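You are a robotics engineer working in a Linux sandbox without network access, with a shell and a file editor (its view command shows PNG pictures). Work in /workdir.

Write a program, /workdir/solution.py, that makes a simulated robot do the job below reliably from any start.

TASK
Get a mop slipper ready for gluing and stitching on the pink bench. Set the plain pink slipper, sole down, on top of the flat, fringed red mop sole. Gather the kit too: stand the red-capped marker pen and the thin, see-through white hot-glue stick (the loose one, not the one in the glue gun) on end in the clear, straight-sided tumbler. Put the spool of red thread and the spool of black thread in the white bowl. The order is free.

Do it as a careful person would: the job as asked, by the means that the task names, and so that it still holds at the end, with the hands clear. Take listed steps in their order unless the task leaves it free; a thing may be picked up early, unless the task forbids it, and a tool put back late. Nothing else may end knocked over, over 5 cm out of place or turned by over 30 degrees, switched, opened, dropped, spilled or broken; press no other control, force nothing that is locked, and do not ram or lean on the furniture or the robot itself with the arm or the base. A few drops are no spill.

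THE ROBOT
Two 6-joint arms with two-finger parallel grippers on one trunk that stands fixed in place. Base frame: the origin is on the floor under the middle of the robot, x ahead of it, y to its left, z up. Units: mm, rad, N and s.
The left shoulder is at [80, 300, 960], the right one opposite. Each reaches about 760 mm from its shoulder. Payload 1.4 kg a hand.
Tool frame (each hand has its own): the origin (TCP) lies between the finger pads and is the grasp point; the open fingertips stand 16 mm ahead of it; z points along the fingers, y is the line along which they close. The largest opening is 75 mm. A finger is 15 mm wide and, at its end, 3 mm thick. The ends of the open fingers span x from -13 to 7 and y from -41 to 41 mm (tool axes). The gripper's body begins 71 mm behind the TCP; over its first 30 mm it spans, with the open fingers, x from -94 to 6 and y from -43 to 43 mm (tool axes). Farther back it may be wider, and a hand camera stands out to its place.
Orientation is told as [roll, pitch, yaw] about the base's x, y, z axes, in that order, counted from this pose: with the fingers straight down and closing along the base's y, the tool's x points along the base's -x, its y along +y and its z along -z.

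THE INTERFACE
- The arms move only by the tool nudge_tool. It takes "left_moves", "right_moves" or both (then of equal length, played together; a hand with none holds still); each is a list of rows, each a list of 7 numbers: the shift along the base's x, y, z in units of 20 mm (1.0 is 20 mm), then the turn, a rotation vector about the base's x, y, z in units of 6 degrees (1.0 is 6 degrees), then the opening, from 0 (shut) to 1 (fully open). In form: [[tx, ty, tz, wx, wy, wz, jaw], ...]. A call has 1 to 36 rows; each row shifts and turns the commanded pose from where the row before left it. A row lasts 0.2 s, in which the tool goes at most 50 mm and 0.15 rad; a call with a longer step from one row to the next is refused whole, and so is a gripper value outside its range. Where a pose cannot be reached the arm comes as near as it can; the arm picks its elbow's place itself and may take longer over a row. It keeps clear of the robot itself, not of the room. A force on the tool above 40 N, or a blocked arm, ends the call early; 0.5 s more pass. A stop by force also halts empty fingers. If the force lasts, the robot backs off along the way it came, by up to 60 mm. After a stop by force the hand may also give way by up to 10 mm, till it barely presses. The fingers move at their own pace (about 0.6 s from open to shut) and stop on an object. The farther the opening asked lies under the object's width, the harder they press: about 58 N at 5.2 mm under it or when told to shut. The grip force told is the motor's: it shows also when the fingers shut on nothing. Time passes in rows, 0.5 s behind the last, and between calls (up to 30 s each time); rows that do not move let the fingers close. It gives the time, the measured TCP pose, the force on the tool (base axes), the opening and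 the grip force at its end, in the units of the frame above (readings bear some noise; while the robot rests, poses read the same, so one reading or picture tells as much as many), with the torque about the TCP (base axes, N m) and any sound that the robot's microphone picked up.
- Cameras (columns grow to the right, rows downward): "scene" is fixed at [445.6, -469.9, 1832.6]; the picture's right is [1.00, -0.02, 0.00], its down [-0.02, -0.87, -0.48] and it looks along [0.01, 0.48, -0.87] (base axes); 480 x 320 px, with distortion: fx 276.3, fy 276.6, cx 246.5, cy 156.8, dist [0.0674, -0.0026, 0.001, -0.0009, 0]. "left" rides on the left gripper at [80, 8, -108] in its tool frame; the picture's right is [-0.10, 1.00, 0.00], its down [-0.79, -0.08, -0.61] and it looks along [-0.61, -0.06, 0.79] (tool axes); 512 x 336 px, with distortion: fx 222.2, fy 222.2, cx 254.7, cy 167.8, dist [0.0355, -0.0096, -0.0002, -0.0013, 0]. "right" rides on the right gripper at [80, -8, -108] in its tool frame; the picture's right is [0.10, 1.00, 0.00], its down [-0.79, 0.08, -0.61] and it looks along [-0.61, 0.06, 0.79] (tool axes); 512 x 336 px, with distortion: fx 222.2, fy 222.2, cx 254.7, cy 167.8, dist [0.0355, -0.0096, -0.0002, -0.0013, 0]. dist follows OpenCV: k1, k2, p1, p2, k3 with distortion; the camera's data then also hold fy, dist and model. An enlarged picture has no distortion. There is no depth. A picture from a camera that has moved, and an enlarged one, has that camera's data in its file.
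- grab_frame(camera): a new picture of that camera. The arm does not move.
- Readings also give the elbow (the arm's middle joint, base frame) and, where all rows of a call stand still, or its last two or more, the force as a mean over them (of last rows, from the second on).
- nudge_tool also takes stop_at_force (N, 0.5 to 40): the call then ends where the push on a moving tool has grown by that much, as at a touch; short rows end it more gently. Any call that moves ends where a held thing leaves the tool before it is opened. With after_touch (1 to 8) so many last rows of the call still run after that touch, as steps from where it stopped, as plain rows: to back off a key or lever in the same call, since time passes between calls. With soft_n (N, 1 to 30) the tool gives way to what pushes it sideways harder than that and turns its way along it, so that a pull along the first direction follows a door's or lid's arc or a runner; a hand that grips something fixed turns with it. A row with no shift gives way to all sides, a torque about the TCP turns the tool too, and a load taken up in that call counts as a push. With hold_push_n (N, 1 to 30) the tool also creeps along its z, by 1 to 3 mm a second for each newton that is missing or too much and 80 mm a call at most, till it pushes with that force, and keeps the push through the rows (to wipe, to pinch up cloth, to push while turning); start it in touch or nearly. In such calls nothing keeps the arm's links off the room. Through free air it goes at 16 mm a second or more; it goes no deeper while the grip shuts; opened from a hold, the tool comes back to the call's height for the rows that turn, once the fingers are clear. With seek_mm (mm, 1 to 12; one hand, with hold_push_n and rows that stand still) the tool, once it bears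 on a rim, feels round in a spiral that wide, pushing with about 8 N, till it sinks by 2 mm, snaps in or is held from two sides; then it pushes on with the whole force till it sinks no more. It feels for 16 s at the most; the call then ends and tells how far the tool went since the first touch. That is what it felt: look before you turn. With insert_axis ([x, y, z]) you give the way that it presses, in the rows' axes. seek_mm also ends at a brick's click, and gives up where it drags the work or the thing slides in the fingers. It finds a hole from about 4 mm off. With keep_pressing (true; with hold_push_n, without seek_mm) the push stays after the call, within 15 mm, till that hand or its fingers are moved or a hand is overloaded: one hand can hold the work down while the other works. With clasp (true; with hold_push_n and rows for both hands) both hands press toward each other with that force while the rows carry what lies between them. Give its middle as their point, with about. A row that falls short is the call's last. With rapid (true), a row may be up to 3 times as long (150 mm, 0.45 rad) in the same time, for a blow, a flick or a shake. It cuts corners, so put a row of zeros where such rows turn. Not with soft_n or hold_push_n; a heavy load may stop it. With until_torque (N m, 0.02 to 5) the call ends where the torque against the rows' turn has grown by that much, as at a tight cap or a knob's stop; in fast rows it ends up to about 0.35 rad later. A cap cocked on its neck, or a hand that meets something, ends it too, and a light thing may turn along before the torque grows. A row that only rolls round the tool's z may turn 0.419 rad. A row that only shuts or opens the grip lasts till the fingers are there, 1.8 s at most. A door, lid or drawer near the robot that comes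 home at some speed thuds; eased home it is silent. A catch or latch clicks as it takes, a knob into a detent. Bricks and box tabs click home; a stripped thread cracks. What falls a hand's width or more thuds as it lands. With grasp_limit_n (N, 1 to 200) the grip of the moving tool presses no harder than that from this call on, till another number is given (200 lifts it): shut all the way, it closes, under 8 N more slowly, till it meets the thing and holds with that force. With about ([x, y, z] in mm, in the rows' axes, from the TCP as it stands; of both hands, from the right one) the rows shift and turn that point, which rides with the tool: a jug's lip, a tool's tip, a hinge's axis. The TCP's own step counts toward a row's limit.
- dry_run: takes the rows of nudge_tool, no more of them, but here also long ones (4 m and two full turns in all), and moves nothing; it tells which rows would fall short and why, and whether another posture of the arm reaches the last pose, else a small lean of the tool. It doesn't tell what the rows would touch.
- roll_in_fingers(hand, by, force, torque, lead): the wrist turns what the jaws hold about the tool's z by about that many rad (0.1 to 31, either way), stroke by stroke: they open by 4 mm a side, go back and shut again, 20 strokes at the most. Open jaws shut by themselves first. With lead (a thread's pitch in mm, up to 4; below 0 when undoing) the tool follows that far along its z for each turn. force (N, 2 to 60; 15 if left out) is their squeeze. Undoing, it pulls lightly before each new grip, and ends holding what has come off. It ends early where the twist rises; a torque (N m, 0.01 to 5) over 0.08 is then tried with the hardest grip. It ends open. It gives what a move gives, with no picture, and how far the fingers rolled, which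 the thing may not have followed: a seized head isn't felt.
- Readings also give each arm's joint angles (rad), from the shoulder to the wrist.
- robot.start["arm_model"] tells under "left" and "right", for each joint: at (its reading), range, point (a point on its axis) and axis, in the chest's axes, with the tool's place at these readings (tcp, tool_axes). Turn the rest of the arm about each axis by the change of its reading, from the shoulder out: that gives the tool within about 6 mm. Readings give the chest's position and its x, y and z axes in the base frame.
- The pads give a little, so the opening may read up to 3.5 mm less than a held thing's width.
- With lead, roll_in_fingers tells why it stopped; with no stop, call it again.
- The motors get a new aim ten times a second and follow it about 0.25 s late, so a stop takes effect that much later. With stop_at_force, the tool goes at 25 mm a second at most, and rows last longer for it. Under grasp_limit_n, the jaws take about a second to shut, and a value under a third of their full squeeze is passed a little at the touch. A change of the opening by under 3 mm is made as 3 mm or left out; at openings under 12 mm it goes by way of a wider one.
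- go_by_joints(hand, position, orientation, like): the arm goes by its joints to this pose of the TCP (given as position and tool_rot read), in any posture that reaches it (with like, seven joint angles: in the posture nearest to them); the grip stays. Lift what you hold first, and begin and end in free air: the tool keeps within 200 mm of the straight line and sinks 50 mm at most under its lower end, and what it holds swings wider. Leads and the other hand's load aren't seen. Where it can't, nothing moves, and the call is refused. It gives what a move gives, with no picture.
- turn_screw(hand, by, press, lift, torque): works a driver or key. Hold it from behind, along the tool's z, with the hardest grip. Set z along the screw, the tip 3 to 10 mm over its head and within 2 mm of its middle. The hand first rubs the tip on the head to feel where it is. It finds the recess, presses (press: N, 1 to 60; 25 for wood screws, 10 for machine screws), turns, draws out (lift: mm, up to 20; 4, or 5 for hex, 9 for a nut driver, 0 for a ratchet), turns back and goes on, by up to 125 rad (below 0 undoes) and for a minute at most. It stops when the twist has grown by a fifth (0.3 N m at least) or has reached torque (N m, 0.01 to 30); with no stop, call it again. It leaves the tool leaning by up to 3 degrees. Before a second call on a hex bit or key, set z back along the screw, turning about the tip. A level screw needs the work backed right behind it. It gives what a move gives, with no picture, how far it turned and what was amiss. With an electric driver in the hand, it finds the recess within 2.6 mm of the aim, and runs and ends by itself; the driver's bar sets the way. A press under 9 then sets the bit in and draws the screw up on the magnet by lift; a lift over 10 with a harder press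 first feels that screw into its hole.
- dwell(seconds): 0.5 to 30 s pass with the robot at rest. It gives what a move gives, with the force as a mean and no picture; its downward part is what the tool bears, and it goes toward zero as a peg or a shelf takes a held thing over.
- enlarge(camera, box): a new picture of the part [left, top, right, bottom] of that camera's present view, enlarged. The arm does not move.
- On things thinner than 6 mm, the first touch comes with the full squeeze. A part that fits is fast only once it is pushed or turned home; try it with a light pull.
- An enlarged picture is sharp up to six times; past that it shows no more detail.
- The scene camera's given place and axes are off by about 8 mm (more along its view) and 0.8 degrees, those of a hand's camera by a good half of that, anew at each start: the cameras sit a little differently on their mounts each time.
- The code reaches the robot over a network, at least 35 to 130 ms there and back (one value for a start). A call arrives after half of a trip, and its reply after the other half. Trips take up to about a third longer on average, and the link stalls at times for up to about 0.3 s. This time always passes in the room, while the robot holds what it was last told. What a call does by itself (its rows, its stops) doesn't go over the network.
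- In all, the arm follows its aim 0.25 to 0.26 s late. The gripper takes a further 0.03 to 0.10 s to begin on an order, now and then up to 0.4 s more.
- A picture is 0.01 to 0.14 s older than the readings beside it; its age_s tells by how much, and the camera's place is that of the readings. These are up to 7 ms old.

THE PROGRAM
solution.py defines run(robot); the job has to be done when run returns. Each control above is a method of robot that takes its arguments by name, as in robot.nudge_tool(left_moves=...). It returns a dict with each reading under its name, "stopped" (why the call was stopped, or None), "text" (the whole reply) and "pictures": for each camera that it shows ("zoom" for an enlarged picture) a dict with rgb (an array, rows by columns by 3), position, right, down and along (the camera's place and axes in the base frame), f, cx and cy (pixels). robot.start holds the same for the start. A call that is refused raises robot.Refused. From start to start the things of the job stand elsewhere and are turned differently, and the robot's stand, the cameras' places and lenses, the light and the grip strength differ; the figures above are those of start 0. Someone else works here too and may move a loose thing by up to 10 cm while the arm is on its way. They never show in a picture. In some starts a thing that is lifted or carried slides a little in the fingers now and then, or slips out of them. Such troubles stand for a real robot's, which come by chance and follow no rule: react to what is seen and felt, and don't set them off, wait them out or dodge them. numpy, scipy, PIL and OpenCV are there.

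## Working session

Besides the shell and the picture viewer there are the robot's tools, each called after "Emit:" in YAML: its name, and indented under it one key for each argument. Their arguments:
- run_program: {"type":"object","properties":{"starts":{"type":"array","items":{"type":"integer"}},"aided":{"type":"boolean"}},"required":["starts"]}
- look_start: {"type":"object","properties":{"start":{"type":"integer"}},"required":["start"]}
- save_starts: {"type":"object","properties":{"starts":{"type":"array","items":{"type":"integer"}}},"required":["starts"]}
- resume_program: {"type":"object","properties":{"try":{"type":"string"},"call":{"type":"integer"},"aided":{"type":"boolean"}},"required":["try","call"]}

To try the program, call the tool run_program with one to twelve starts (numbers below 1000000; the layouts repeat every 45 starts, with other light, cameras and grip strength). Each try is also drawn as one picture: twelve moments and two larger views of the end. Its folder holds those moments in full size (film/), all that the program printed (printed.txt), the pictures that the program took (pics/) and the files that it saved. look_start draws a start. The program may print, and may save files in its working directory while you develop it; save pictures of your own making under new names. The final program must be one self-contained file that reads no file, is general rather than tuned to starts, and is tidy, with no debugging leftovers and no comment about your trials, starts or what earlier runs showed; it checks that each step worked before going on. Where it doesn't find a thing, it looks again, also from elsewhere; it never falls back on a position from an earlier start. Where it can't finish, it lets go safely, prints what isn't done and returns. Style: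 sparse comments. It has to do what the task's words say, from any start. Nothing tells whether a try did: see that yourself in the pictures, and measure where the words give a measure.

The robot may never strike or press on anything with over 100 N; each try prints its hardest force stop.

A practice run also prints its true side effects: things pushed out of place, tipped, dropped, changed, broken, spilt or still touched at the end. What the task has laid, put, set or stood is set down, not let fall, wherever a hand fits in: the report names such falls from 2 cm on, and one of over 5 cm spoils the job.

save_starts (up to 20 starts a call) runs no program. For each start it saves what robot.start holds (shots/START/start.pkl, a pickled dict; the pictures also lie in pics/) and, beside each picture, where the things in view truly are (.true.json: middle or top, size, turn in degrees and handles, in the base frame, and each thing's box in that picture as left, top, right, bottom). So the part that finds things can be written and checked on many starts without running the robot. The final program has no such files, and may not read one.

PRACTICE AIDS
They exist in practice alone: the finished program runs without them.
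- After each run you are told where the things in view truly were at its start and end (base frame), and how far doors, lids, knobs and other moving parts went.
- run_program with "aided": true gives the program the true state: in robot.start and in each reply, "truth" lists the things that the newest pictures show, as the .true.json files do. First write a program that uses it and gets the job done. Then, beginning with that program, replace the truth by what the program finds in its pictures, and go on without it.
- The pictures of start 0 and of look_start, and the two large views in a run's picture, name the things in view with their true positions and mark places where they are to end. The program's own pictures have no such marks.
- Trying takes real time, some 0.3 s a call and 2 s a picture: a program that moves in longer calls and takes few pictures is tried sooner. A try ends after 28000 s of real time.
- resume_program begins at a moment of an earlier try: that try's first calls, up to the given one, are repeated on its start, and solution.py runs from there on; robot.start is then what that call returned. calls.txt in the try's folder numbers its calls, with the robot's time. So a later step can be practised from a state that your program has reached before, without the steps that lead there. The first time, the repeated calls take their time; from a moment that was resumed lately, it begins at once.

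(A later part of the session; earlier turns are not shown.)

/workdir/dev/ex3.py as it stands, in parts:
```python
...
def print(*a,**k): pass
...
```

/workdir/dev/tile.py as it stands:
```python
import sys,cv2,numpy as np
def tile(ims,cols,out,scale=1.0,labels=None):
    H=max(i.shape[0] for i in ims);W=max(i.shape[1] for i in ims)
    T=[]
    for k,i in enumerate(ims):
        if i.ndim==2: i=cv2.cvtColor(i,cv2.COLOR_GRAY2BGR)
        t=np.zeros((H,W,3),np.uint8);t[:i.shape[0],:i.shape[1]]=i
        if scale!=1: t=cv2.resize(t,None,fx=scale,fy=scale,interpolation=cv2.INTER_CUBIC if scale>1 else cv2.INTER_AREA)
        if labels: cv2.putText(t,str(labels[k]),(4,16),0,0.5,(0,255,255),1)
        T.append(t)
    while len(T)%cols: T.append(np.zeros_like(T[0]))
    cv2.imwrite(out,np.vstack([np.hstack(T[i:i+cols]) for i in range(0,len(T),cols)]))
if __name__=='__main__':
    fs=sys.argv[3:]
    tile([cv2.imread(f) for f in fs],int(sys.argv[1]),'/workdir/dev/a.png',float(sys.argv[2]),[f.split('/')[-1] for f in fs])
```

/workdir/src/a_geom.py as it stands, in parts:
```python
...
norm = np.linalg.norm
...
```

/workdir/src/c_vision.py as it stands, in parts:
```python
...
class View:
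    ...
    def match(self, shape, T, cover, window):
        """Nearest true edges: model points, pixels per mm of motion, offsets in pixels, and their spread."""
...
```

```bash
cd /workdir && cat src/b_shapes.py && cat src/c_vision.py
```

```text
# ---------------------------------------------------------------- shapes

# Colours as multiples of the bench's own.
PLAIN, WHITE, RED, BLACK = (1, 1, 1), (.96, 1.34, 1.48), (.62, .24, .24), (.2, .18, .18)
TAN, MILKY, PINK, CRIMSON = (.79, .89, .71), (.87, 1.0, 1.01), (.98, 1.2, 1.38), (.9, .28, .56)
SMOKY, PALE, OLIVE = (.45, .45, .45), (.82, 1.03, 1.09), (.83, .88, .81)


@lru_cache(None)
def contrast(a, b):
    """Channel weights that give 1 for the step from colour b to a, and little for shading."""
    a, b = np.array(a, float), np.array(b, float)
    w = np.linalg.solve(.04 * np.eye(3) + np.outer(a, a) + np.outer(b, b), a - b)
    return w / (w @ (a - b))


def rings(profile, spacing=7.0):
    """Points on the surface that an (r, z) profile sweeps round the z axis."""
    profile = np.array(profile, float)
    points = []
    for a, b in zip(profile, profile[1:]):
        for r, z in np.linspace(a, b, int(norm(b - a) / spacing) + 2):
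            angle = np.linspace(0, 2 * np.pi, int(2 * np.pi * r / spacing) + 6, endpoint=False)
            points.append(np.c_[r * np.cos(angle), r * np.sin(angle), angle * 0 + z])
    return np.unique(np.vstack(points).round(3), axis=0)


def arc(z, r, middle, half, left, right):
    n = max(5, int(2 * half * r / 5))
    angle = middle + half * ((np.arange(n) + .5) * 2 / n - 1)
    out = np.c_[np.cos(angle), np.sin(angle), np.zeros(n)]
    return r * out + z * Z, np.cross(Z, out), np.tile(contrast(left, right), (n, 1))


class Shape:
    """Origin on the bench, z up. edges(eye) gives outline points, their tangents and colour steps."""
    yaws = np.zeros(1)
    step = 3.0
    rough = 0.5
    rest = 0.0
    shadow = 0.0        # the contact shadow swallows edges lower than this
    radius = 45.0
    seed = None
    lying = False


class Lathe(Shape):
    """Sections (from, to, radius, colour) on one axis, standing along z or lying along x."""

    def __init__(self, sections, lying=False, step=3.0, both_ways=False):
        self.sections, self.lying, self.step = sections, lying, step
        self.radius = max(s[2] for s in sections)
        self.half = sections[-1][1]
        self.shadow = 5.5 if self.radius > 5 else -1
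        self.frame = pose(self.radius * Z, turn(Y, np.pi / 2)) if lying else pose(self.half * Z)
        profile = [(0, -self.half)] + [(r, z) for a, b, r, _ in sections for z in (a, b)] + [(0, self.half)]
        self.cloud = apply(self.frame, rings(profile))
        if lying:
            span = 2 * np.pi if both_ways else np.pi
            self.yaws = np.linspace(0, span, int(span * self.half / step / 1.3) + 6, endpoint=False)
            self.seed = (self.radius, next(c for a, b, r, c in sections if b > 0))

    def edges(self, eye):
        eye = apply(inv(self.frame), eye)[0]
        toward, far = np.arctan2(eye[1], eye[0]), np.hypot(eye[0], eye[1])
        parts = []
        for a, b, r, colour in self.sections:
            n = int((b - a) / 6)
            for side in (1, -1):
                angle = toward + side * np.arccos(min(r / far, .99))
                along = np.linspace(a + 2.5, b - 2.5, n)[:, None] * Z
                parts.append((along + r * np.array([np.cos(angle), np.sin(angle), 0]),
                              np.tile(side * Z, (n, 1)), np.tile(contrast(colour, PLAIN), (n, 1))))
        for (_, z, r0, below), (_, _, r1, above) in zip(self.sections, self.sections[1:]):
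            if below != above:
                parts.append(arc(z, max(r0, r1) if (eye[2] > z) == (r1 > r0) else min(r0, r1), toward, 1.1,
                                 above, below))
        for sign, (_, _, r, colour) in ((-1, self.sections[0]), (1, self.sections[-1])):
            facing = sign * eye[2] > self.half
            colours = (colour, PLAIN) if facing == (sign > 0) else (PLAIN, colour)
            parts.append(arc(sign * self.half, r, toward + np.pi * facing, 1.45, *colours))
        points, tangents, weights = map(np.vstack, zip(*parts))
        shown = np.ones(len(points), bool)
        for a, b, r, _ in self.sections:
            for z in (a, b):
                t = (z - points[:, 2]) / (eye[2] - points[:, 2] + 1e-6)
                crossing = points[:, :2] + t[:, None] * (eye - points)[:, :2]
                shown &= (t < 1e-4) | (t > 1) | (norm(crossing, axis=1) > r - .05)
        return apply(self.frame, points[shown]), tangents[shown] @ self.frame[:3, :3].T, weights[shown]


class Vessel(Shape):
    """An open vessel, seen by its rim: circles (radius, colour inside, colour outside)."""

    def __init__(self, profile, circles, step, steepness):
        self.profile, self.step, self.steepness = np.array(profile, float), step, steepness
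        self.radius, self.height = self.profile[-1]
        self.cloud = rings(profile)
        parts = [arc(self.height, r, 0, np.pi, inside, outside) for r, inside, outside in circles]
        self.rim = tuple(map(np.vstack, zip(*parts)))

    def edges(self, eye):
        steep = eye[2] - self.height > self.steepness * norm(eye[:2])
        return self.rim if steep else tuple(part[:0] for part in self.rim)


class Convex(Shape):
    """A nearly convex thing, seen by the hull of its corners."""
    yaws = rad(np.arange(0, 360, 6))

    def __init__(self, corners, colour, step, rough, rest=0.0):
        self.step, self.rough, self.rest = step, rough, rest
        self.cloud = corners + rest * Z
        self.weight = contrast(colour, PLAIN)
        self.seed = (rest + corners[:, 2].max() * .7, colour)

    def ring(self, eye):
        flat = (self.cloud - eye)[:, :2] / np.maximum(eye[2] - self.cloud[:, 2:], 5)
        return self.cloud[cv2.convexHull(np.float32(flat * 1000), returnPoints=False)[:, 0]]

    def edges(self, eye):
        start = self.ring(eye)
        side = np.roll(start, -1, 0) - start
        length = norm(side, axis=1)
        count = np.where(length < 45, np.round(length / 10), 0).astype(int)
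        k = np.repeat(np.arange(len(start)), count)
        share = (np.arange(len(k)) - (np.cumsum(count) - count)[k] + .5) / count[k]
        return start[k] + share[:, None] * side[k], unit(side[k]), np.tile(self.weight, (len(k), 1))


class Flat(Convex):
    def ring(self, eye):
        return np.vstack([self.cloud[1::2], self.cloud[-2::-2]])


def slab(outline, heights):
    return np.array([(x, y, z) for x, left, right in outline for y in (left, right) for z in heights], float)


def slipper_corners(outline, crown, sole, boxy):
    """The sole, and over its front the arches of the vamp: crown holds their heights."""
    angle = np.linspace(0, np.pi, 13)[1:-1]
    across, up = np.sign(np.cos(angle)) * np.abs(np.cos(angle)) ** boxy, np.sin(angle) ** boxy
    arches = []
    for k, ((x, left, right), top) in enumerate(zip(outline[5:], crown)):
        arches.append(np.c_[x - 17 * up * (k == 0), (left + right) / 2 + ((left - right) / 2 - 3) * across,
                            sole[1] + (top - sole[1]) * up])
    return np.vstack([slab(outline, sole)] + arches)


# Outlines as (x, left edge, right edge), the toe toward +x.
SLIPPER_OUTLINE = [(-137, 8, -10), (-128, 27, -31), (-113, 38, -41), (-90, 43, -44), (-55, 42, -43), (-20, 44, -43),
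                   (5, 48, -46), (30, 53, -51), (55, 56, -55), (80, 57, -52), (100, 54, -42), (118, 44, -31),
                   (131, 30, -15), (138, 14, 3)]
MOP_OUTLINE = [(-159, 14, -14), (-147, 40, -40), (-128, 56, -57), (-100, 66, -63), (-60, 63, -62), (-20, 63, -63),
               (20, 71, -71), (55, 77, -77), (85, 77, -76), (115, 67, -63), (143, 46, -44), (160, 22, -9)]
SLIPPER = slipper_corners(SLIPPER_OUTLINE, (71, 68, 62, 56, 50, 45, 37, 23), (10.5, 15), .95)
MOP_TOP = 15.0


def spool(flange, thread, lying):
    return Lathe([(-21.5, -17.5, 14, flange), (-17.5, 17.5, 12.5, thread), (17.5, 21.5, 14, flange)], lying)


def stick(colour):
    return Lathe([(-50, 50, 3.5, colour)], True, 2.5)


SHAPES = {
    'mop sole': [Flat(slab(MOP_OUTLINE, (10,)), CRIMSON, 8, 3.0)],
    'bowl': [Vessel([(0, 8), (30, 8), (48, 16), (61, 30), (69, 45), (74, 61)], [(74.5, WHITE, PLAIN)], 5, .25)],
    'slipper': [Convex(SLIPPER, PINK, 6, 1.0), Convex(SLIPPER, PINK, 6, 1.0, rest=MOP_TOP)],
    'marker': [Lathe([(-67.5, -59.5, 7.7, RED), (-59.5, 19, 8.3, PALE), (19, 67.5, 8.8, RED)], True, 4, True)],
    'red spool': [spool(PALE, RED, False), spool(PALE, RED, True)],
    'black spool': [spool(TAN, BLACK, False), spool(TAN, BLACK, True)],
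    'tumbler': [Vessel([(0, 10), (30, 10), (34.5, 110)], [(36, SMOKY, PLAIN), (33.2, PLAIN, SMOKY)], 3, .6)],
    'glue stick': [stick(MILKY)],
}
# On end, the stick catches less light.
ON_END = {'marker': SHAPES['marker'][0], 'glue stick': stick(OLIVE)}


# ---------------------------------------------------------------- seeing

def gripper_parts(gap):
    """Corners and padding of the fingers, the body and the camera, in the tool's axes."""
    finger = np.array([(7, 0, 16), (-7, 0, 16), (7, 3, 16), (-7, 3, 16), (7, 0, -65), (7, 28, -65), (-66, 0, -65),
                       (-66, 12, -65)]) + gap / 2 * Y
    body = grid((-94, 7), (-48, 48), (-58, -90)).T
    return [(finger, 0), (finger * [1, -1, 1], 0), (body, 0), (grid((-43.,), (0,), (-100, -190)).T, 38),
            (np.array([(0., 0, -112), (80, 0, -108)]), 22)]


def camera_pose(picture):
    return pose(picture['position'], np.array([picture['right'], picture['down'], picture['along']]).T)


class View:
    """One picture, with the best knowledge of where it was taken from."""

    def __init__(self, picture, camera):
        self.camera, self.rgb = camera, np.float32(picture['rgb'])
        self.told = self.pose = camera_pose(picture)
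        self.f = np.array([picture['f'], picture.get('fy', picture['f'])])
        self.centre = np.array([picture['cx'], picture['cy']])
        self.dist = np.array(picture.get('dist', np.zeros(5)), float)
        self.size = np.array(self.rgb.shape[1::-1])
        self.plain = self.joints = None
        self.robot = np.zeros(self.rgb.shape[:2], np.uint8)
        self.slopes = {}

    def pixels(self, local):
        depth = local[..., 2:]
        xy = np.where(depth > 10, local[..., :2] / np.maximum(depth, 10), 9)
        if self.dist.any():
            k1, k2, p1, p2, _ = self.dist
            x, y = xy[..., 0], xy[..., 1]
            r2 = np.minimum(x * x + y * y, 2.5)
            xy = xy * (1 + k1 * r2 + k2 * r2 * r2 + 2 * p1 * y + 2 * p2 * x)[..., None] + r2[..., None] * [p2, p1]
        return xy * self.f + self.centre

    def project(self, points, T=None):
        T = self.pose if T is None else T
        return self.pixels((points - T[..., None, :3, 3]) @ T[..., :3, :3])

    def scale(self, point):
        return self.f[0] / max((point - self.pose[:3, 3]) @ self.pose[:3, 2], 50)

    def inside(self, uv):
        return ((uv > 3) & (uv < self.size - 4)).all(-1)

    @staticmethod
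    def sample(image, uv):
        if not uv.size:
            return np.zeros(uv.shape[:-1] + image.shape[2:], image.dtype)
        maps = np.float32(uv).reshape(-1, uv.shape[-2], 2)
        values = cv2.remap(image, maps, None, cv2.INTER_LINEAR, borderMode=cv2.BORDER_CONSTANT)
        return values.reshape(uv.shape[:-1] + image.shape[2:])

    def paint(self, image, points, padding, value):
        ahead = points[(points - self.pose[:3, 3]) @ self.pose[:3, 2] > 12]
        if len(ahead):
            hull = cv2.convexHull(np.int32(self.project(ahead).clip(-3000, 3000)))
            cv2.fillConvexPoly(image, hull, value)
            cv2.polylines(image, [hull], True, value, int(2 * padding * self.scale(ahead.mean(0))) + 3)

    def edges(self, shape, T):
        """The edge points of a shape: their places, pixels, normals in the picture and colour steps."""
        points, tangents, weights = shape.edges(apply(inv(T), self.pose[:3, 3])[0])
        points = apply(T, points)
        uv = self.project(points)
        along = unit(self.project(points + .2 * tangents @ T[:3, :3].T) - uv)
        lit = points[:, 2] > BENCH + shape.shadow
        return points[lit], uv[lit], along[lit, ::-1] * [1, -1], weights[lit]

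    def shows(self, points, uv, cover):
        against_bench = unit(self.pose[:3, 3] - points)[:, 2] > .15
        return self.inside(uv) & against_bench & (self.sample(cover, uv) <= np.clip(points[:, 2] - BENCH, 0, 250))

    def response(self, uv, normals, weights, blur):
        """The share of the expected colour step that is found across each edge point."""
        blur = round(max(blur, .8) * 2.5) / 2.5
        if blur not in self.slopes:
            smooth = cv2.GaussianBlur(self.rgb, (0, 0), blur) / self.plain
            gain = np.sqrt(2 * np.pi * (blur ** 2 + 1)) / 8
            self.slopes[blur] = [cv2.Sobel(smooth, -1, dx, 1 - dx, scale=gain) for dx in (1, 0)]
        return sum(np.einsum('...kc,kc->...k', self.sample(slope, uv), np.float32(weights * normals[:, [i]]))
                   for i, slope in enumerate(self.slopes[blur]))

    def outline(self, shape, T, cover):
        """The edge points of a shape that this view should show, and how many it has in all."""
        points, uv, normals, weights = self.edges(shape, T)
        shown = self.shows(points, uv, cover)
        return points[shown], uv[shown], normals[shown], weights[shown], len(points)

    def support(self, shape, T, cover, blur=0):
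        """How well the picture bears out a pose, and the share of the outline that it shows."""
        points, uv, normals, weights, count = self.outline(shape, T, cover)
        if len(points) < 4:
            return 0.0, 0.0
        found = self.response(uv, normals, weights, max(blur, 1.5 * shape.rough) * self.scale(T[:3, 3]))
        return agreement(found).mean(), len(points) / count

    def match(self, shape, T, cover, window):
        """Nearest true edges: model points, pixels per mm of motion, offsets in pixels, and their spread."""
        points, uv, normals, weights, _ = self.outline(shape, T, cover)
        if len(points) < 4:
            return np.zeros((0, 3)), np.zeros((0, 3)), np.zeros(0), np.zeros(0)
        rough = shape.rough * self.scale(T[:3, 3])
        window = window + rough
        offsets = np.linspace(-window, window, 21)
        found = self.response(uv + offsets[:, None, None] * normals, normals, weights, max(rough, window / 5))
        peak = (found[1:-1] >= found[:-2]) & (found[1:-1] > found[2:])
        best = 1 + np.argmax(peak * np.minimum(found, 1.2)[1:-1] * np.exp(-(offsets[1:-1, None] / window) ** 2), 0)
        a, b, c = (found[best + k, np.arange(len(uv))] for k in (-1, 0, 1))
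        offset = offsets[best] + window / 20 * (a - c) / np.minimum(a - 2 * b + c, -1e-6)
        slope = np.stack([((self.project(points + axis) - uv) * normals).sum(1) for axis in np.eye(3)], 1)
        good = (b > .25) & (b >= a) & (b > c)
        return points[good], slope[good], offset[good], np.hypot(.5, rough) / np.minimum(b[good] / .6, 1)

    def guesses(self, shape, spots, cover, count=3):
        """The (x, y, yaw) among the spots at which the shape fits the picture best."""
< truncated lines 303-377 >
... c, max(2, window * v.scale(pivot))) for v, c in zip(views, covers)]
        points, slope, offset, spread = map(np.concatenate, zip(*matches))
        J = twist_rows(points, slope, pivot) @ freedom
        deviation += robust_step(J, offset, spread, np.eye(len(deviation)), deviation, window)[0]
        twist = freedom @ deviation
        now = shifted(about(T, pivot, turn(twist[3:])), twist[:3])
    support, share = np.array([v.support(shape, now, c) for v, c in zip(views, covers)]).T
    return support @ share / max(share.sum() + .12, .6), now


class Thing:
    def __init__(self, name, slot):
        self.name, self.slot, self.shape = name, slice(slot, slot + 3), SHAPES[name][0]
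        self.proof = .68 if name == 'glue stick' else .55   # the support that a sighting needs
        self.known = False      # it lies in the open and its place is in the map
        self.stowed = None      # its pose in the bowl or the tumbler, from the middle of that vessel
        self.done = False
        self.tries = self.searches = 0


class Map:
    """One Kalman filter over the places of the things and the errors of the cameras and arms."""
    SLOTS = {'scene': slice(0, 6), 'left': slice(6, 21), 'right': slice(21, 36)}
    # Per arm: six joint offsets, a shift of the whole arm, and the twist of its camera on the mount.
    ARM_SPREAD = np.r_[rad([.4, .25, .25, 2.3, 2.3, 2.3]), .8, .8, .8, 4.5, 4.5, 4.5, rad([.4, .4, .4])]
    JITTER = {'scene': np.r_[.1, .1, .1, rad([.01] * 3)], 'hand': np.r_[1.2, 1.2, 1.2, rad([.3] * 3)]}
    UNKNOWN = np.array([15, 15, .3])

    def __init__(self, start):
        self.things = {name: Thing(name, 36 + 3 * k) for k, name in enumerate(SHAPES)}
        self.x = np.zeros(36 + 3 * len(SHAPES))
        self.P = np.diag(np.r_[9, 9, 13, rad([.7] * 3), self.ARM_SPREAD, self.ARM_SPREAD,
                               np.tile(self.UNKNOWN, len(SHAPES))] ** 2)
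        self.mount = {h: inv(read_pose(start, h)) @ camera_pose(start['pictures'][h]) for h in SIDE}
        self.home = {h: ik(h, read_pose(start, h))[0] for h in SIDE}
        self.front = np.inf     # the bench reaches at least this near to the robot

    def known(self, but=()):
        return [t for t in self.things.values() if t.known and t not in but]

    def place(self, thing, x=None):
        return on_bench(*(self.x if x is None else x)[thing.slot])

    def contents(self, vessel):
        clouds = [apply(t.stowed, t.shape.cloud) for t in self.things.values()
                  if t.stowed is not None and GOALS[t.name] == vessel.name]
        return np.vstack(clouds + [np.zeros((0, 3))]) + self.place(vessel)[:3, 3]

    def put(self, thing, shape, place, spread):
        thing.shape, thing.known, thing.searches = shape, True, 0
        self.front = min(self.front, place[0, 3])
        self.x[thing.slot] = *place[:2, 3], np.arctan2(place[1, 0], place[0, 0])
        self.P[thing.slot, :] = self.P[:, thing.slot] = 0
        self.loosen(thing, spread)

    def loosen(self, thing, mm):
        self.P[thing.slot, thing.slot] += np.diag([mm, mm, mm / 60]) ** 2

    def errors(self, hand, x):
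        """Joint offsets, and the shift by which the arm reads the true place in its home posture."""
        error, home = x[self.SLOTS[hand]], self.home[hand]
        at = fk(hand, np.array([home, home + error[:6]]))[:, :3, 3]
        return error[:6] - sag(home), error[6:9] + at[0] - at[1]

    def tool(self, hand, q, x=None):
        """Where the fingers truly are when the joints read q."""
        offsets, shift = self.errors(hand, self.x if x is None else x)
        return shifted(fk(hand, q + offsets + sag(q)), shift)

    def joints(self, hand, T):
        offsets, shift = self.errors(hand, self.x)
        q, spare = ik(hand, shifted(T, -shift))
        return q - offsets - sag(q - offsets), spare

    def eye(self, view, x):
        error = x[self.SLOTS[view.camera]]
        if view.camera == 'scene':
            return twisted(view.told, error)
        return self.tool(view.camera, view.joints, x) @ twisted(self.mount[view.camera], error[9:])

    def eye_slopes(self, view, x):
        A, T = np.zeros((6, len(x))), self.eye(view, x)
        for k in range(len(x))[self.SLOTS[view.camera]]:
            A[:, k] = twist_between(T, self.eye(view, x + 1e-4 * (np.arange(len(x)) == k))) / 1e-4
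        return A

    def cover(self, view, but, x=None):
        """Per pixel, the height of the tallest thing that may hide what lies there."""
        cover = np.zeros_like(view.robot)
        for thing in sorted(self.known([but]), key=lambda t: t.shape.cloud[:, 2].max()):
            cloud = thing.shape.cloud
            view.paint(cover, apply(self.place(thing, x), cloud), 1, int(cloud[:, 2].max()))
        return np.maximum(cover, view.robot)

    def rough_turns(self, view, covariance):
        """Twists of a poorly known camera that bring the outlines near their edges."""
        blank = np.zeros_like(view.robot)
        parts = [view.outline(t.shape, self.place(t), blank) for t in self.known()]
        points, _, normals, weights = (np.concatenate(p) for p in list(zip(*parts))[:4])
        if len(points) < 20:
            return [np.zeros(6)]
        rng = np.random.default_rng(0)

        def scores(twists, blur):
            uv = view.project(points, twisted(view.pose, twists))
            return (agreement(view.response(uv, normals, weights, blur)) * (view.sample(view.robot, uv) == 0)).sum(1)

        twists = rng.multivariate_normal(np.zeros(6), 1.5 * covariance, 2500)
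        twists = twists[np.argsort(-scores(twists, 4))[:24]]
        for share, blur in ((.25, 3), (.12, 2), (.06, 2)):
            tries = twists[:, None] + share * rng.multivariate_normal(np.zeros(6), covariance, (len(twists), 60))
            found = scores(tries.reshape(-1, 6), blur).reshape(len(twists), -1)
            twists = tries[np.arange(len(twists)), found.argmax(1)][np.argsort(-found.max(1))[:len(twists) // 2]]
        return twists

    def adjust(self, view, things, covariance, start, windows):
        n = len(self.x)
        information, deviation = np.linalg.inv(covariance), start
        A = np.c_[self.eye_slopes(view, self.x), np.eye(6)]
        H, covers = information, None
        for window in windows + (None,):
            x = self.x + deviation[:n]
            view.pose = twisted(self.eye(view, x), deviation[n:])
            covers = covers or {t: self.cover(view, t, x) for t in things}
            if window is None or not things:
                break
            rows = []
            for thing in things:
                T = self.place(thing, x)
                points, slope, offset, spread = view.match(thing.shape, T, covers[thing], window)
                J = -twist_rows(points, slope, view.pose[:3, 3]) @ A
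                J[:, thing.slot] = twist_rows(points, slope, T[:3, 3])[:, [0, 1, 5]] * [1, 1, len(thing.shape.yaws) > 1]
                rows.append((J, offset, spread))
            step, H = robust_step(*map(np.concatenate, zip(*rows)), information, deviation, window)
            deviation = deviation + step
        return deviation, H, {t: view.support(t.shape, self.place(t, x), covers[t]) for t in things}

    def fuse(self, view):
        """Takes a picture into the map. Gives each known thing's support and shown share."""
        n = len(self.x)
        for thing in self.known():
            self.loosen(thing, .3)
        covariance = np.zeros((n + 6, n + 6))
        covariance[:n, :n] = self.P
        covariance[n:, n:] = np.diag(self.JITTER['scene' if view.camera == 'scene' else 'hand'] ** 2)
        view.pose = self.eye(view, self.x)
        A = np.c_[self.eye_slopes(view, self.x), np.eye(6)]
        doubt = A @ covariance @ A.T
        starts = [np.zeros(n + 6)]
        if view.camera != 'scene' and np.sqrt(np.trace(doubt[3:, 3:])) > rad(1.2) and self.known():
            starts = [covariance @ A.T @ np.linalg.solve(doubt, twist) for twist in self.rough_turns(view, doubt)]
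        fits = [self.adjust(view, self.known(), covariance, start, (8, 5, 3, 2)) for start in starts]
        deviation, _, seen = max(fits, key=lambda fit: sum(s * share for s, share in fit[2].values()))
        good = [t for t, (support, share) in seen.items() if support > .5 and share > .2]
        deviation, H, better = self.adjust(view, good, covariance, deviation * bool(good), (3, 2, 2))
        self.x = self.x + deviation[:n]
        self.P = np.linalg.inv(H)[:n, :n]
        return {**seen, **better}

    def fuse_fingertips(self, views, gap):
        """Fixes a hand camera's place on its mount by where the open fingertips show."""
        view = views[0]
        slots = np.arange(len(self.x))[self.SLOTS[view.camera]][9:]
        tips = np.array([(3.9, side * (gap / 2 + 1.75), 13.4) for side in (-1, 1)])

        def expected(twist):
            return view.project(tips, twisted(self.mount[view.camera], twist)).ravel()

        bright = np.max([v.rgb.max(2) for v in views], 0)
        now = expected(self.x[slots])
        miss = np.concatenate([fingertip(bright, uv) for uv in now.reshape(2, 2)]) - now
        H = np.zeros((4, len(self.x)))
        H[:, slots] = np.array([(expected(self.x[slots] + 1e-4 * e) - now) / 1e-4 for e in np.eye(6)]).T
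        S = np.linalg.inv(H @ self.P @ H.T + .6 ** 2 * np.eye(4))
        if miss @ S @ miss < 25:
            gain = self.P @ H.T @ S
            self.x, self.P = self.x + gain @ miss, self.P - gain @ H @ self.P
        return miss @ S @ miss < 25

    def overlaps(self, thing, shape, place):
        cloud = apply(on_bench(*place), shape.cloud[::3])
        for other in self.known([thing]):
            if {thing.name, other.name} == {'slipper', 'mop sole'}:
                continue
            low = other.shape.cloud[other.shape.cloud[:, 2] < cloud[:, 2].max() - BENCH + other.shape.rest + 8]
            hull = cv2.convexHull(np.float32(apply(self.place(other), low)[:, :2]))
            if np.mean([cv2.pointPolygonTest(hull, tuple(p), True) > 2 for p in cloud[:, :2]]) > .25:
                return True
        return False

    def search(self, thing, views, within):
        """The best (support, shape, place) for a thing within some distance of its last place."""
        covers = [self.cover(view, thing) for view in views]
        best = (0.0, None, None)
        for shape in SHAPES[thing.name]:
            spots = grid(np.arange(420, 860, shape.step), np.arange(-570, 640, shape.step), (BENCH,)).T
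            spots = spots[norm(spots[:, :2] - self.x[thing.slot][:2], axis=1) < within]
            if thing.name == 'slipper':
                mop = self.things['mop sole']
                spots = spots[(mop.known & (norm(spots[:, :2] - self.x[mop.slot][:2], axis=1) < 75)) == bool(shape.rest)]
            guesses = [g for view, cover in zip(views, covers) for g in view.guesses(shape, spots, cover)]
            guesses = [g for g in sorted(guesses, key=lambda g: -g[0]) if not self.overlaps(thing, shape, g[1:])]
            guesses = [g[1:] for g in guesses[:4]]
            if isinstance(shape, Convex):
                guesses += [g + np.pi * Z for g in guesses[:1]]
            freedom = np.eye(6)[:, [0, 1, 5]] * self.UNKNOWN * [1, 1, len(shape.yaws) > 1]
            for guess in guesses:
                support, place = polish(shape, on_bench(*guess), freedom, views, covers)
                if support > best[0]:
                    best = (support, shape, place)
        return best

    def in_hand(self, thing, tool, grip, view):
        """The support and grip of a held pen, which may have pivoted or slid between the pads."""
        pivot = apply(tool, 8 * Z)[0]
        freedom = np.c_[np.eye(6)[:, :3] * 3, np.r_[0, 0, 0, tool[:3, 1] * rad(4)], np.r_[0, 0, 0, tool[:3, 2] * rad(1)]]
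        cover = view.robot * (view.robot == 255)
        fits = []
        for angle in rad(np.arange(-80, 81, 4)):
            T = about(tool @ grip, pivot, turn(tool[:3, 1], angle))
            support, T = polish(ON_END[thing.name], T, freedom, [view], [cover], pivot)
            fits.append((support - .15 * abs(angle), inv(tool) @ T))
        return max(fits, key=lambda fit: fit[0])

    def in_tumbler(self, thing, view):
        """The support and pose of a pen that stands in the tumbler."""
        shape, centre = ON_END[thing.name], self.place(self.things['tumbler'])[:3, 3]
        # The rim is left out, and so is the marker's lower half, which reflections hide.
        cover = np.maximum(view.robot, 60 * (thing.name == 'marker'))
        rim = view.project(arc(110, 34.5, 0, np.pi, PLAIN, SMOKY)[0] + centre)
        cv2.polylines(cover, [np.int32(rim.round())], True, 255, int(5 * view.scale(centre)) + 1)
        spots = np.vstack([r * turn(Z, np.arange(n) * 2 * np.pi / n) @ X for r, n in ((0, 1), (.5, 7), (1, 20))])
        poses = []
        for foot, top in product(spots * (30 - shape.radius) + 9 * Z, spots * (33 - shape.radius) + 100 * Z):
            up = unit(top - foot)
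            for way in (1, -1)[:1 + (len(shape.sections) > 1)]:
                poses.append(pose(centre + foot + shape.half * up, aligned(X, way * up)) @ pose(-shape.radius * Z))

        def extent(T):
            return np.sqrt(norm(np.diff(view.project(apply(T, np.array([X, -X]))), axis=0)))

        poses.sort(key=lambda T: -np.prod(view.support(shape, T, cover, 2)) * extent(T))
        fits = [polish(shape, T, np.diag([3, 3, 1, .04, .04, .04]), [view], [cover]) for T in poses[:8]]
        return max(fits, key=lambda fit: fit[0] * extent(fit[1]))

    def in_bowl(self, thing, view):
        """The support and pose of a spool in the bowl, by the patch of its thread's colour."""
        spots = grid(np.arange(-56, 57, 1.5), np.arange(-56, 57, 1.5), (25,)).T
        spots = spots[norm(spots[:, :2], axis=1) < 56] + self.place(self.things['bowl'])[:3, 3]
        uv = view.project(spots)
        tint = view.sample(view.rgb / view.plain, uv) + 1e-3
        redness, light = tint[:, 0] / tint[:, 1:].mean(1), tint.max(1) / np.median(tint.max(1))
        like = redness > 1.22 if thing.name == 'red spool' else (redness < .9) & (light < .42)
        found = spots[like & view.shows(spots, uv, view.robot)]
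        return min(len(found) / 110, 1), pose(np.median(found if len(found) else spots, 0) - 17 * Z)

    def in_place(self, thing, view):
        """Whether a thing is seen where it belongs."""
        goal = self.things[GOALS[thing.name]]
        if goal.name == 'mop sole':
            T = inv(self.place(goal)) @ self.place(thing)
            return goal.known and thing.known and norm(T[:2, 3]) < 25 and abs(T[1, 0]) < .2
        if thing.known or not goal.known:
            return False
        support, T = (self.in_bowl if goal.name == 'bowl' else self.in_tumbler)(thing, view)
        if support < (.65 if thing.stowed is None else .4):
            return False
        thing.stowed = shifted(T, -self.place(goal)[:3, 3])
        return True
```

```bash
cd /workdir && sed -n 118,200p src/c_vision.py; cat dev/tail.py; cat dev/s.py; cat dev/q1.py; cat dev/n.sh; ls runs | tail -30
```

```text
    def guesses(self, shape, spots, cover, count=3):
        """The (x, y, yaw) among the spots at which the shape fits the picture best."""
        middle = spots + Z * shape.cloud[:, 2].mean()
        spots = spots[self.inside(self.project(middle))]
        if shape.seed and len(spots):
            height, colour = shape.seed
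            smooth = cv2.GaussianBlur(self.rgb, (0, 0), 1) / self.plain
            tint = np.concatenate([self.sample(smooth, part[:, None])[:, 0] for part in
                                   np.array_split(self.project(spots + height * Z), len(spots) // 30000 + 1)])
            spots = spots[(tint - PLAIN) @ contrast(colour, PLAIN) > .3]
        found = []
        blocks = (spots[:, :2] // (.25 * (self.pose[2, 3] - BENCH) + 30)) @ [1, 100]
        for block in np.unique(blocks):
            some = spots[blocks == block]
            middle = some.mean(0)
            moves = np.float32((some - middle) @ self.pose[:3, :3])[:, None]
            scores = np.zeros((len(shape.yaws), len(some)))
            for k, yaw in enumerate(shape.yaws):
                points, _, normals, weights = self.edges(shape, pose(middle, turn(Z, yaw)))
                if len(points) < 8:
                    continue
                uv = self.pixels(np.float32(apply(inv(self.pose), points)) + moves)
                shown = self.shows(points, uv, cover)
                votes = agreement(self.response(uv, normals, weights, .45 * shape.step * self.scale(middle)))
                scores[k] = (votes * shown).sum(1) / (.7 * shown.sum(1) + .3 * len(points))
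            found.append(np.c_[scores.max(0), some[:, :2], shape.yaws[scores.argmax(0)]])
        found = np.vstack(found + [np.zeros((0, 4))])
        best = []
        while len(found) and len(best) < count:
            best.append(found[found[:, 0].argmax()])
            found = found[norm(found[:, 1:3] - best[-1][1:3], axis=1) > 4 * shape.step]
        return [b for b in best if b[0] > .25]


def agreement(response):
    return np.clip(response / .55, -1, 1) * np.clip(2.2 - .4 * np.abs(response), .3, 1)


def fingertip(bright, near):
    """The pixel at the top of the dark finger in a window round the expected one."""
    corner = np.int32(near) - 26
    window = cv2.resize(bright[corner[1]:corner[1] + 70, corner[0]:corner[0] + 52], None, fx=4, fy=4,
                        interpolation=cv2.INTER_CUBIC)
    level = np.percentile(window, [5, 60]) @ [.7, .3]
    for _ in range(2):
        dark = cv2.morphologyEx(np.uint8(window < level), cv2.MORPH_OPEN, np.ones((5, 5)))
        count, labels, stats, _ = cv2.connectedComponentsWithStats(dark)
        if count < 2:
            return near + 100
        rows, columns = np.nonzero(labels == 1 + stats[1:, cv2.CC_STAT_AREA].argmax())
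        top = rows.min()
        middle = int(columns[rows < top + 10].mean())
        behind = window[max(0, top - 14):max(1, top - 6), max(0, middle - 10):middle + 10]
        level = (np.median(behind) + np.median(window[rows, columns][rows < top + 50])) / 2
    return corner + (np.c_[columns, rows][rows < top + 12].mean(0) + .5) / 4 - .5


def robust_step(J, offset, spread, information, deviation, window):
    """One Gauss-Newton step against a Gaussian prior, with stray edges weighed down."""
    step = np.zeros(len(deviation))
    for width in (window, window / 2, window / 4):
        weight = 1 / (1 + ((offset - J @ step) / np.maximum(spread, width)) ** 2) / (2.5 * spread) ** 2
        H = information + J.T @ (J * weight[:, None])
        step = np.linalg.solve(H, J.T @ (weight * offset) - information @ deviation)
    return step, H


def twist_rows(points, slope, pivot):
    return np.c_[slope, np.cross(points - pivot, slope)]


def polish(shape, T, freedom, views, covers, pivot=None):
    """Refines a pose within some twists (columns, one spread each). Gives its support and the pose."""
    pivot = T[:3, 3] if pivot is None else pivot
    deviation, now = np.zeros(freedom.shape[1]), T
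    for window in (1.5 * shape.step, shape.step, 2, 1.5):
        matches = [v.match(shape, now, c, max(2, window * v.scale(pivot))) for v, c in zip(views, covers)]
        points, slope, offset, spread = map(np.concatenate, zip(*matches))
        J = twist_rows(points, slope, pivot) @ freedom
        deviation += robust_step(J, offset, spread, np.eye(len(deviation)), deviation, window)[0]
        twist = freedom @ deviation
        now = shifted(about(T, pivot, turn(twist[3:])), twist[:3])


# ===== development logging =====
import pickle as _pk, time as _tm, traceback as _tb
np.set_printoptions(precision=1, suppress=True, linewidth=220)
_NOTES = []
_LOG = []
def _note(*a):
    _NOTES.append('%3d ' % len(_LOG) + ' '.join(str(x) for x in a))
class _Proxy:
    def __init__(s, r): s._r = r; s.start = r.start; s.Refused = r.Refused; _LOG.append(('start', None, r.start))
    def __getattr__(s, n):
        def f(**k):
            rep = getattr(s._r, n)(**k); _LOG.append((n, k, rep))
            if rep.get('stopped'): _note('STOPPED', rep['stopped'])
            return rep
        return f
def _short(x):
    if isinstance(x, Thing): return x.name
    if isinstance(x, Arm): return x.hand
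    if isinstance(x, Move): return 'Move(c%.1f p%s pitch%.0f gap%.0f)' % (x.cost, x.pose[:3, 3], np.degrees(np.arccos(-x.pose[2, 2].clip(-1, 1))), x.gap)
    if isinstance(x, np.ndarray) and x.shape == (4, 4): return str(x[:3, 3])
    if isinstance(x, (list, tuple)): return '[' + ','.join(_short(y) for y in x) + ']'
    if isinstance(x, dict): return ' '.join('%s:%s' % (_short(k)[:5], _short(v)) for k, v in x.items() if not (isinstance(v, tuple) and v[1] == 0))
    if isinstance(x, (float, np.floating)): return '%.2f' % x
    if isinstance(x, View): return x.camera
    if isinstance(x, Shape): return 'lying' if x.lying else 'rest' if x.rest else 'S'
    if callable(x): return 'f'
    return str(x)
def _wrap(cls, name, show_args=True, extra=None):
    if not hasattr(cls, name): return
    f = getattr(cls, name)
    def g(self, *a, **k):
        try: r = f(self, *a, **k)
        except Setback as e:
            if not getattr(e, 'told', 0): _note('SETBACK in', name, e); e.told = 1
            raise
        if extra != 'quiet': _note(name, _short([x for x in a if not isinstance(x, list)]) if show_args else '', '->', _short(r) if r is not None else '', extra(self, a, k, r) if extra else '')
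        return r
    setattr(cls, name, g)
_VIEWS = []
def _fz(w, a, k, r):
    v = a[0]
    _VIEWS.append((len(_LOG), v.camera, np.uint8(v.rgb), v.pose.copy(), v.f, v.centre, v.dist, v.plain, v.robot, {t.name: (SHAPES[t.name].index(t.shape), w.x[t.slot].copy()) for t in w.known()}))
    return ''
def _force(s): return next(r for n, k, r in _LOG[::-1] if 'left_position' in r)[s.hand + '_ft_force']
_wrap(Map, 'fuse', extra=_fz); _wrap(Map, 'search'); _wrap(Map, 'fuse_fingertips', extra=lambda w, a, k, r: w.x[w.SLOTS[a[0][0].camera]][9:12])
_wrap(Arm, 'go', extra=lambda s, a, k, r: 'err %s F %s gap %s n=%s' % (s.tool[:3, 3] - a[0][:3, 3], _force(s), s.gap, k.get('within')) + ' ' + _held(s))
_wrap(Arm, 'set_jaw', extra=lambda s, a, k, r: 'gap %s at %s' % (s.gap, s.tool[:3, 3]))
_wrap(Planner, 'taking')
for _n in ('approach', 'take', 'set_down', 'deliver', 'withdraw', 'find', 'look', 'last_look', 'let_go', 'look_around'): _wrap(Job, _n)
for _n in ('in_place', 'in_bowl', 'in_tumbler'): _wrap(Map, _n)
_wrap(Planner, 'choose', False)
_HAND = []
_wrap(Map, 'in_hand', False, extra=lambda w, a, k, r: (_HAND.append((len(_LOG), a[0].name, a[1], a[2], r, a[3].pose, a[3].robot)), 'turn %s shift %s' % (np.degrees(rotvec(r[1][:3, :3] @ a[2][:3, :3].T)), r[1][:3, 3] - a[2][:3, 3]))[1])
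_wrap(Job, 'travel', extra=lambda s, a, k, r: 'err %s gap %s' % (a[0].tool[:3, 3] - a[1][:3, 3], a[0].gap) + ' ' + _held(a[0]))
_wrap(Job, 'survey', extra=lambda s, a, k, r: '\n'.join([''] + ['    %s %s %s' % (h, np.degrees(s.world.x[Map.SLOTS[h]][:6]), s.world.x[Map.SLOTS[h]][6:12]) for h in SIDE] + ['    ' + ' '.join('%s %s' % (t.name[:5], s.world.x[t.slot] * [1, 1, 57.3]) for t in s.world.known())]))
def _truth():
    T = next((r['truth'] for n, k, r in _LOG[::-1] if r.get('truth')), [])
    return T
_TN = {'slipper': 'right-foot plain slipper', 'bowl': 'white bowl', 'marker': 'marker pen', 'red spool': 'thread spool', 'black spool': 'thread spool'}
def _tell(thing, near):
    c = [t for t in _truth() if t['name'] == _TN.get(thing.name, thing.name)]
    if not c: return ''
    t = min(c, key=lambda t: norm(np.array(t['centre']) - near))
    return 'TRUE %s foot %.0f tilt %s yaw %.0f d=%s' % (t['centre'], t['foot_top_z'][0], t['tilt'], t['yaw'], np.array(t['centre']) - near)
def _held(arm):
    if not arm.held: return ''
    T = arm.tool @ arm.grip
    c = arm.held.shape.cloud
    return _tell(arm.held, apply(T, (c.max(0) + c.min(0)) / 2 * [0, 0, 1])[0])
_run = run
def run(robot):
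    t0 = _tm.process_time()
    try:
        p = _Proxy(robot); _run(p)
        if robot.start.get('truth'): p.grab_frame(camera='scene')
    except Exception:
        _note(_tb.format_exc()); raise
    finally:
        _note('cpu %.0f' % (_tm.process_time() - t0))
        open('notes.txt', 'w').write('\n'.join(_NOTES) + '\n'); _pk.dump(_LOG, open('log.pkl', 'wb')); _pk.dump(_HAND, open('hand.pkl', 'wb'))
        _pk.dump([v[:2] + (None,) + v[3:8] + (None, v[9]) for v in _VIEWS], open('views.pkl', 'wb'))
"""verdict per run: python3 dev/s.py PREFIX"""
import sys,glob,pickle,re,numpy as np
def verdict(d):
    L=pickle.load(open(d+'/log.pkl','rb')); N=open(d+'/notes.txt').read()
    out=[];bad=[]
    T=L[-1][2].get('truth') or []
    g=lambda n:[t for t in T if t['name']==n]
    xy=lambda a,b:np.hypot(*(np.array(a['centre'])-b['centre'])[:2])
    if T:
        try:
            s,m=g('right-foot plain slipper')[0],g('mop sole')[0]
            dy=(s['yaw']-m['yaw']+180)%360-180
            out.append('sl %2.0f/%4.0f/%d'%(xy(s,m),dy,s['tilt']))
            if xy(s,m)>25 or min(abs(dy),180-abs(dy))>15 or s['tilt']>8 or not 812<s['foot_top_z'][0]<820: bad.append('slipper')
        except IndexError: bad.append('slipper?')
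        b=g('white bowl')
        for s in g('thread spool'):
            out.append('sp %2.0f/%2d'%(xy(s,b[0]),s['tilt']))
            if xy(s,b[0])>60 or s['foot_top_z'][0]>850: bad.append('spool')
        if len(g('thread spool'))<2: bad.append('spool?')
        t=g('tumbler')
        for n in('marker pen','glue stick'):
            if (not g(n) or not t): (out if n=='glue stick' and 'glue' not in open(d+'/printed.txt').read() else bad).append(n[:2]+'?');continue
            s=g(n)[0]; out.append('%s %2.0f/%d/%.0f'%(n[:2],xy(s,t[0]),s['tilt'],s['foot_top_z'][0]-800))
            if xy(s,t[0])>30 or s['tilt']<45 or s['foot_top_z'][0]>830 or t[0]['tilt']>5: bad.append(n)
    sb=re.findall(r'SETBACK in \w+ (.*)',N)
    pr=open(d+'/printed.txt').read().strip().replace('\n','; ')
    return '%-14s %s | %s | t%.0f %s %s %s %s'%(d.split('/')[-1],'OK ' if T and not bad else 'BAD '+','.join(bad) if T else '?',' '.join(out),L[-1][2].get('t',0) or next(r['t'] for n,k,r in L[::-1] if 't' in r),re.findall(r'cpu \d+',N)[-1],'CRASH' if 'Traceback' in N else '',[x[:40] for x in sb] or '',pr[:90])
if __name__=='__main__':
    for p in sys.argv[1:]:
        for d in sorted(glob.glob('/workdir/runs/%s_*'%p),key=lambda d:int(d.split('start')[-1])):
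            try: print(verdict(d))
            except FileNotFoundError: print(d,'no log')
from u import *
from layouts import things
from multiprocessing import Pool
class FR:
    def __init__(s,d): s.start=d
def setup(s):
    d=pickle.load(open(f'/workdir/shots/{s}/start.pkl','rb'));m=Map(d);tr=truths(things(s))
    tr['red spool'],tr['black spool']=tr['spool0'],tr['spool1']
    for n,t in m.things.items(): m.put(t,SHAPES[n][0],on_bench(*tr[n]),1)
    return m,Planner(m),{h:Arm(FR(d),h,m) for h in SIDE}
def desc(h,m,T):
    q=m.joints(h,T)[0];return 'p%dr%d'%(np.degrees(np.arccos(-T[2,2])),np.degrees(q[5]))
def sim(s,move=None):
    cv2.setNumThreads(1)
    m,pl,arms=setup(s);o='%2d'%s;t0=time.time()
    if move: move(m)
    todo=[m.things[n] for n in GOALS]
    for _ in range(9):
        if not todo: break
        c=pl.choose(arms.values(),todo)
        if not c: break
        arm,t,aside=c;h=arm.hand;n=t.name;t.tries+=1
        g=pl.taking(arm,t,aside);grip=inv(g.pose)@m.place(t);p=pl.setting(h,t,grip,aside);T=p.pose@grip
        if g.cost>=8 or aside: o+=' | %s%s%s %.0f+%.0f %s>%s'%('ASIDE '*aside,n[:2],'L'*(h=='left' and n!='slipper'),g.cost-p.cost,p.cost,desc(h,m,g.pose),desc(h,m,p.pose))
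        else: o+=' '+n[0]+'L'*(h=='left' and n!='slipper')
        if aside or n=='slipper': m.put(t,SHAPES[n][-1] if not aside else t.shape,T,1)
        else: t.known=False;t.stowed=shifted(T,-m.place(m.things[GOALS[n]])[:3,3])
        if not aside: todo.remove(t)
    return o+(' FAIL %s'%[t.name for t in todo] if todo else '')+' %.0fs'%(time.time()-t0)
if __name__=='__main__':
    for o in Pool(2).imap(sim,list(map(int,sys.argv[1:])) or range(45)): print(o,flush=True)
#!/bin/bash
# n.sh RUN from-pattern count
awk -v p="$2" -v n="${3:-20}" 'f==0 && $0~p {f=1} f&&c++<n' /workdir/runs/$1/notes.txt | sed -e 's/  */ /g; s/\[ /[/g; s/ \]/]/g; s/\.0\b//g; s/ n=None//; s/ -> *$//' | cut -c1-${4:-200}
011_start4
011_start5
011_start6
011_start7
011_start8
011_start9
012_start0
012_start1
012_start4
012_start7
013_start10
013_start3
014_start12
014_start2
014_start3
014_start4
014_start7
014_start9
015_start13
015_start14
015_start15
015_start17
015_start19
015_start20
015_start21
015_start22
015_start23
015_start24
015_start39
015_start7
```

```bash
cd /workdir && cat > dev/c1.py <<'E'
import re,glob,numpy as np
for d in sorted(glob.glob('/workdir/runs/015_*')):
    for l in open(d+'/notes.txt'):
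        m=re.match(r'\s*(\d+) go \[(\[.*?\])(.*?)\] ->.*err \[(.*?)\] F (\[.*?\]).*n=(\S+)',l)
        if m and m.group(6)!='None':
            e=np.array(m.group(4).split(),float)
            if np.linalg.norm(e)>4: print(d.split('_')[-1],m.group(1),m.group(2),e,m.group(5),m.group(6))
E
python3 dev/c1.py; cat dev/u.py | head -40
```

```text
start13 161 [533.3   9.6 857.1] [23.5 16.3 16.4] [-0.1, 0.9, 19.2] 1.5
start13 168 [533.3   9.8 845.1] [-18.6 -14.  -13.7] [-4.5, -2.2, -1.4] 3
start14 62 [632.  379.9 878.4] [ 1.5 -0.2  5.9] [2.8, 1.5, -1.4] 1.5
start15 87 [561.3  -1.4 913.9] [ -2.2  -1.3 -11.3] [-0.5, -0.4, -2.4] 2
start15 162 [ 633.1 -369.4  931.5] [-1.7  1.9 -4.4] [0.3, -0.1, -1.8] 1.5
start20 86 [ 658.3 -105.5  858.4] [1.9 1.  8. ] [-5.8, -3.1, 1.0] 1.2
start20 114 [ 678.4 -278.1  859.1] [-2.6  0.7 -4.2] [-2.6, 1.0, 0.4] 2
start22 79 [ 669.4 -238.3  831.2] [2.9 0.5 6.1] [-3.5, -0.5, 1.2] 2
start22 89 [656.7 -17.9 908.1] [-0.  -1.2 -4.6] [7.6, 3.9, 0.6] 2
start22 129 [625.3 -33.3 855.5] [-1.1 -0.7  5.4] [-7.2, -2.0, -1.2] 1.5
start22 136 [625.3 -33.2 843.5] [3.  1.2 3.1] [-7.3, -2.9, 2.8] 3
start23 41 [586.5 158.7 892. ] [-3.   0.9 -6.5] [-6.9, 2.6, -0.1] 1.2
start23 90 [560.8  15.1 855.5] [-0.8 -1.9 -5.4] [3.0, 1.4, -0.7] 1.5
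start24 167 [ 742.1 -261.8  940.5] [-0.7 -0.7 -4.7] [5.2, -0.7, -2.7] 1.5
start39 206 [751.9 -10.6 853.1] [-2.3  0.8 -9.2] [4.8, -2.1, -2.1] 2
import sys,pickle,time,os
sys.path.insert(0,'/workdir/dev')
from sol import *
from tile import tile
np.set_printoptions(precision=2,suppress=True,linewidth=200)
def load(r): return pickle.load(open(f'/workdir/runs/{r}/log.pkl','rb'))
def pic(rep): return list(rep['pictures'].values())[0]
NAMES={'white bowl':'bowl','right-foot plain slipper':'slipper','marker pen':'marker','mop sole':'mop sole','tumbler':'tumbler','glue stick':'glue stick'}
def truths(T):
    o={}
    for t in T:
        n=NAMES.get(t['name'])
        if t['name']=='thread spool': n='spool1' if 'spool0' in o else 'spool0'
        if n: o[n]=np.r_[t['centre'][:2],rad(t['yaw'])]
    return o
def show(view,items,k=2):
    im=cv2.resize(np.uint8(view.rgb[:,:,::-1]),None,fx=k,fy=k,interpolation=cv2.INTER_CUBIC)
    for shape,T,cover in items:
        pts,uv,n,w,_=view.outline(shape,T,view.robot if cover is None else cover)
        if len(uv)<1: continue
        r=view.response(uv,n,w,1.5*shape.rough*view.scale(T[:3,3]))
        for u,a in zip(uv,r): cv2.circle(im,tuple(np.int32(((u+.5)*k-.5)*8)),9,(0,255,0) if a>.4 else (255,0,0),-1,cv2.LINE_AA,3)
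    return im
def benchcol(view):
    G=grid(np.arange(520,850,15),np.arange(-450,500,15),(BENCH,)).T
    uv=view.project(G);uv=uv[view.inside(uv)];uv=uv[view.sample(view.robot,uv)==0]
    return np.float32(np.median(view.sample(view.rgb,uv),0))
def P(p): return pose((p[0],p[1],BENCH),turn(Z,p[2]))
```

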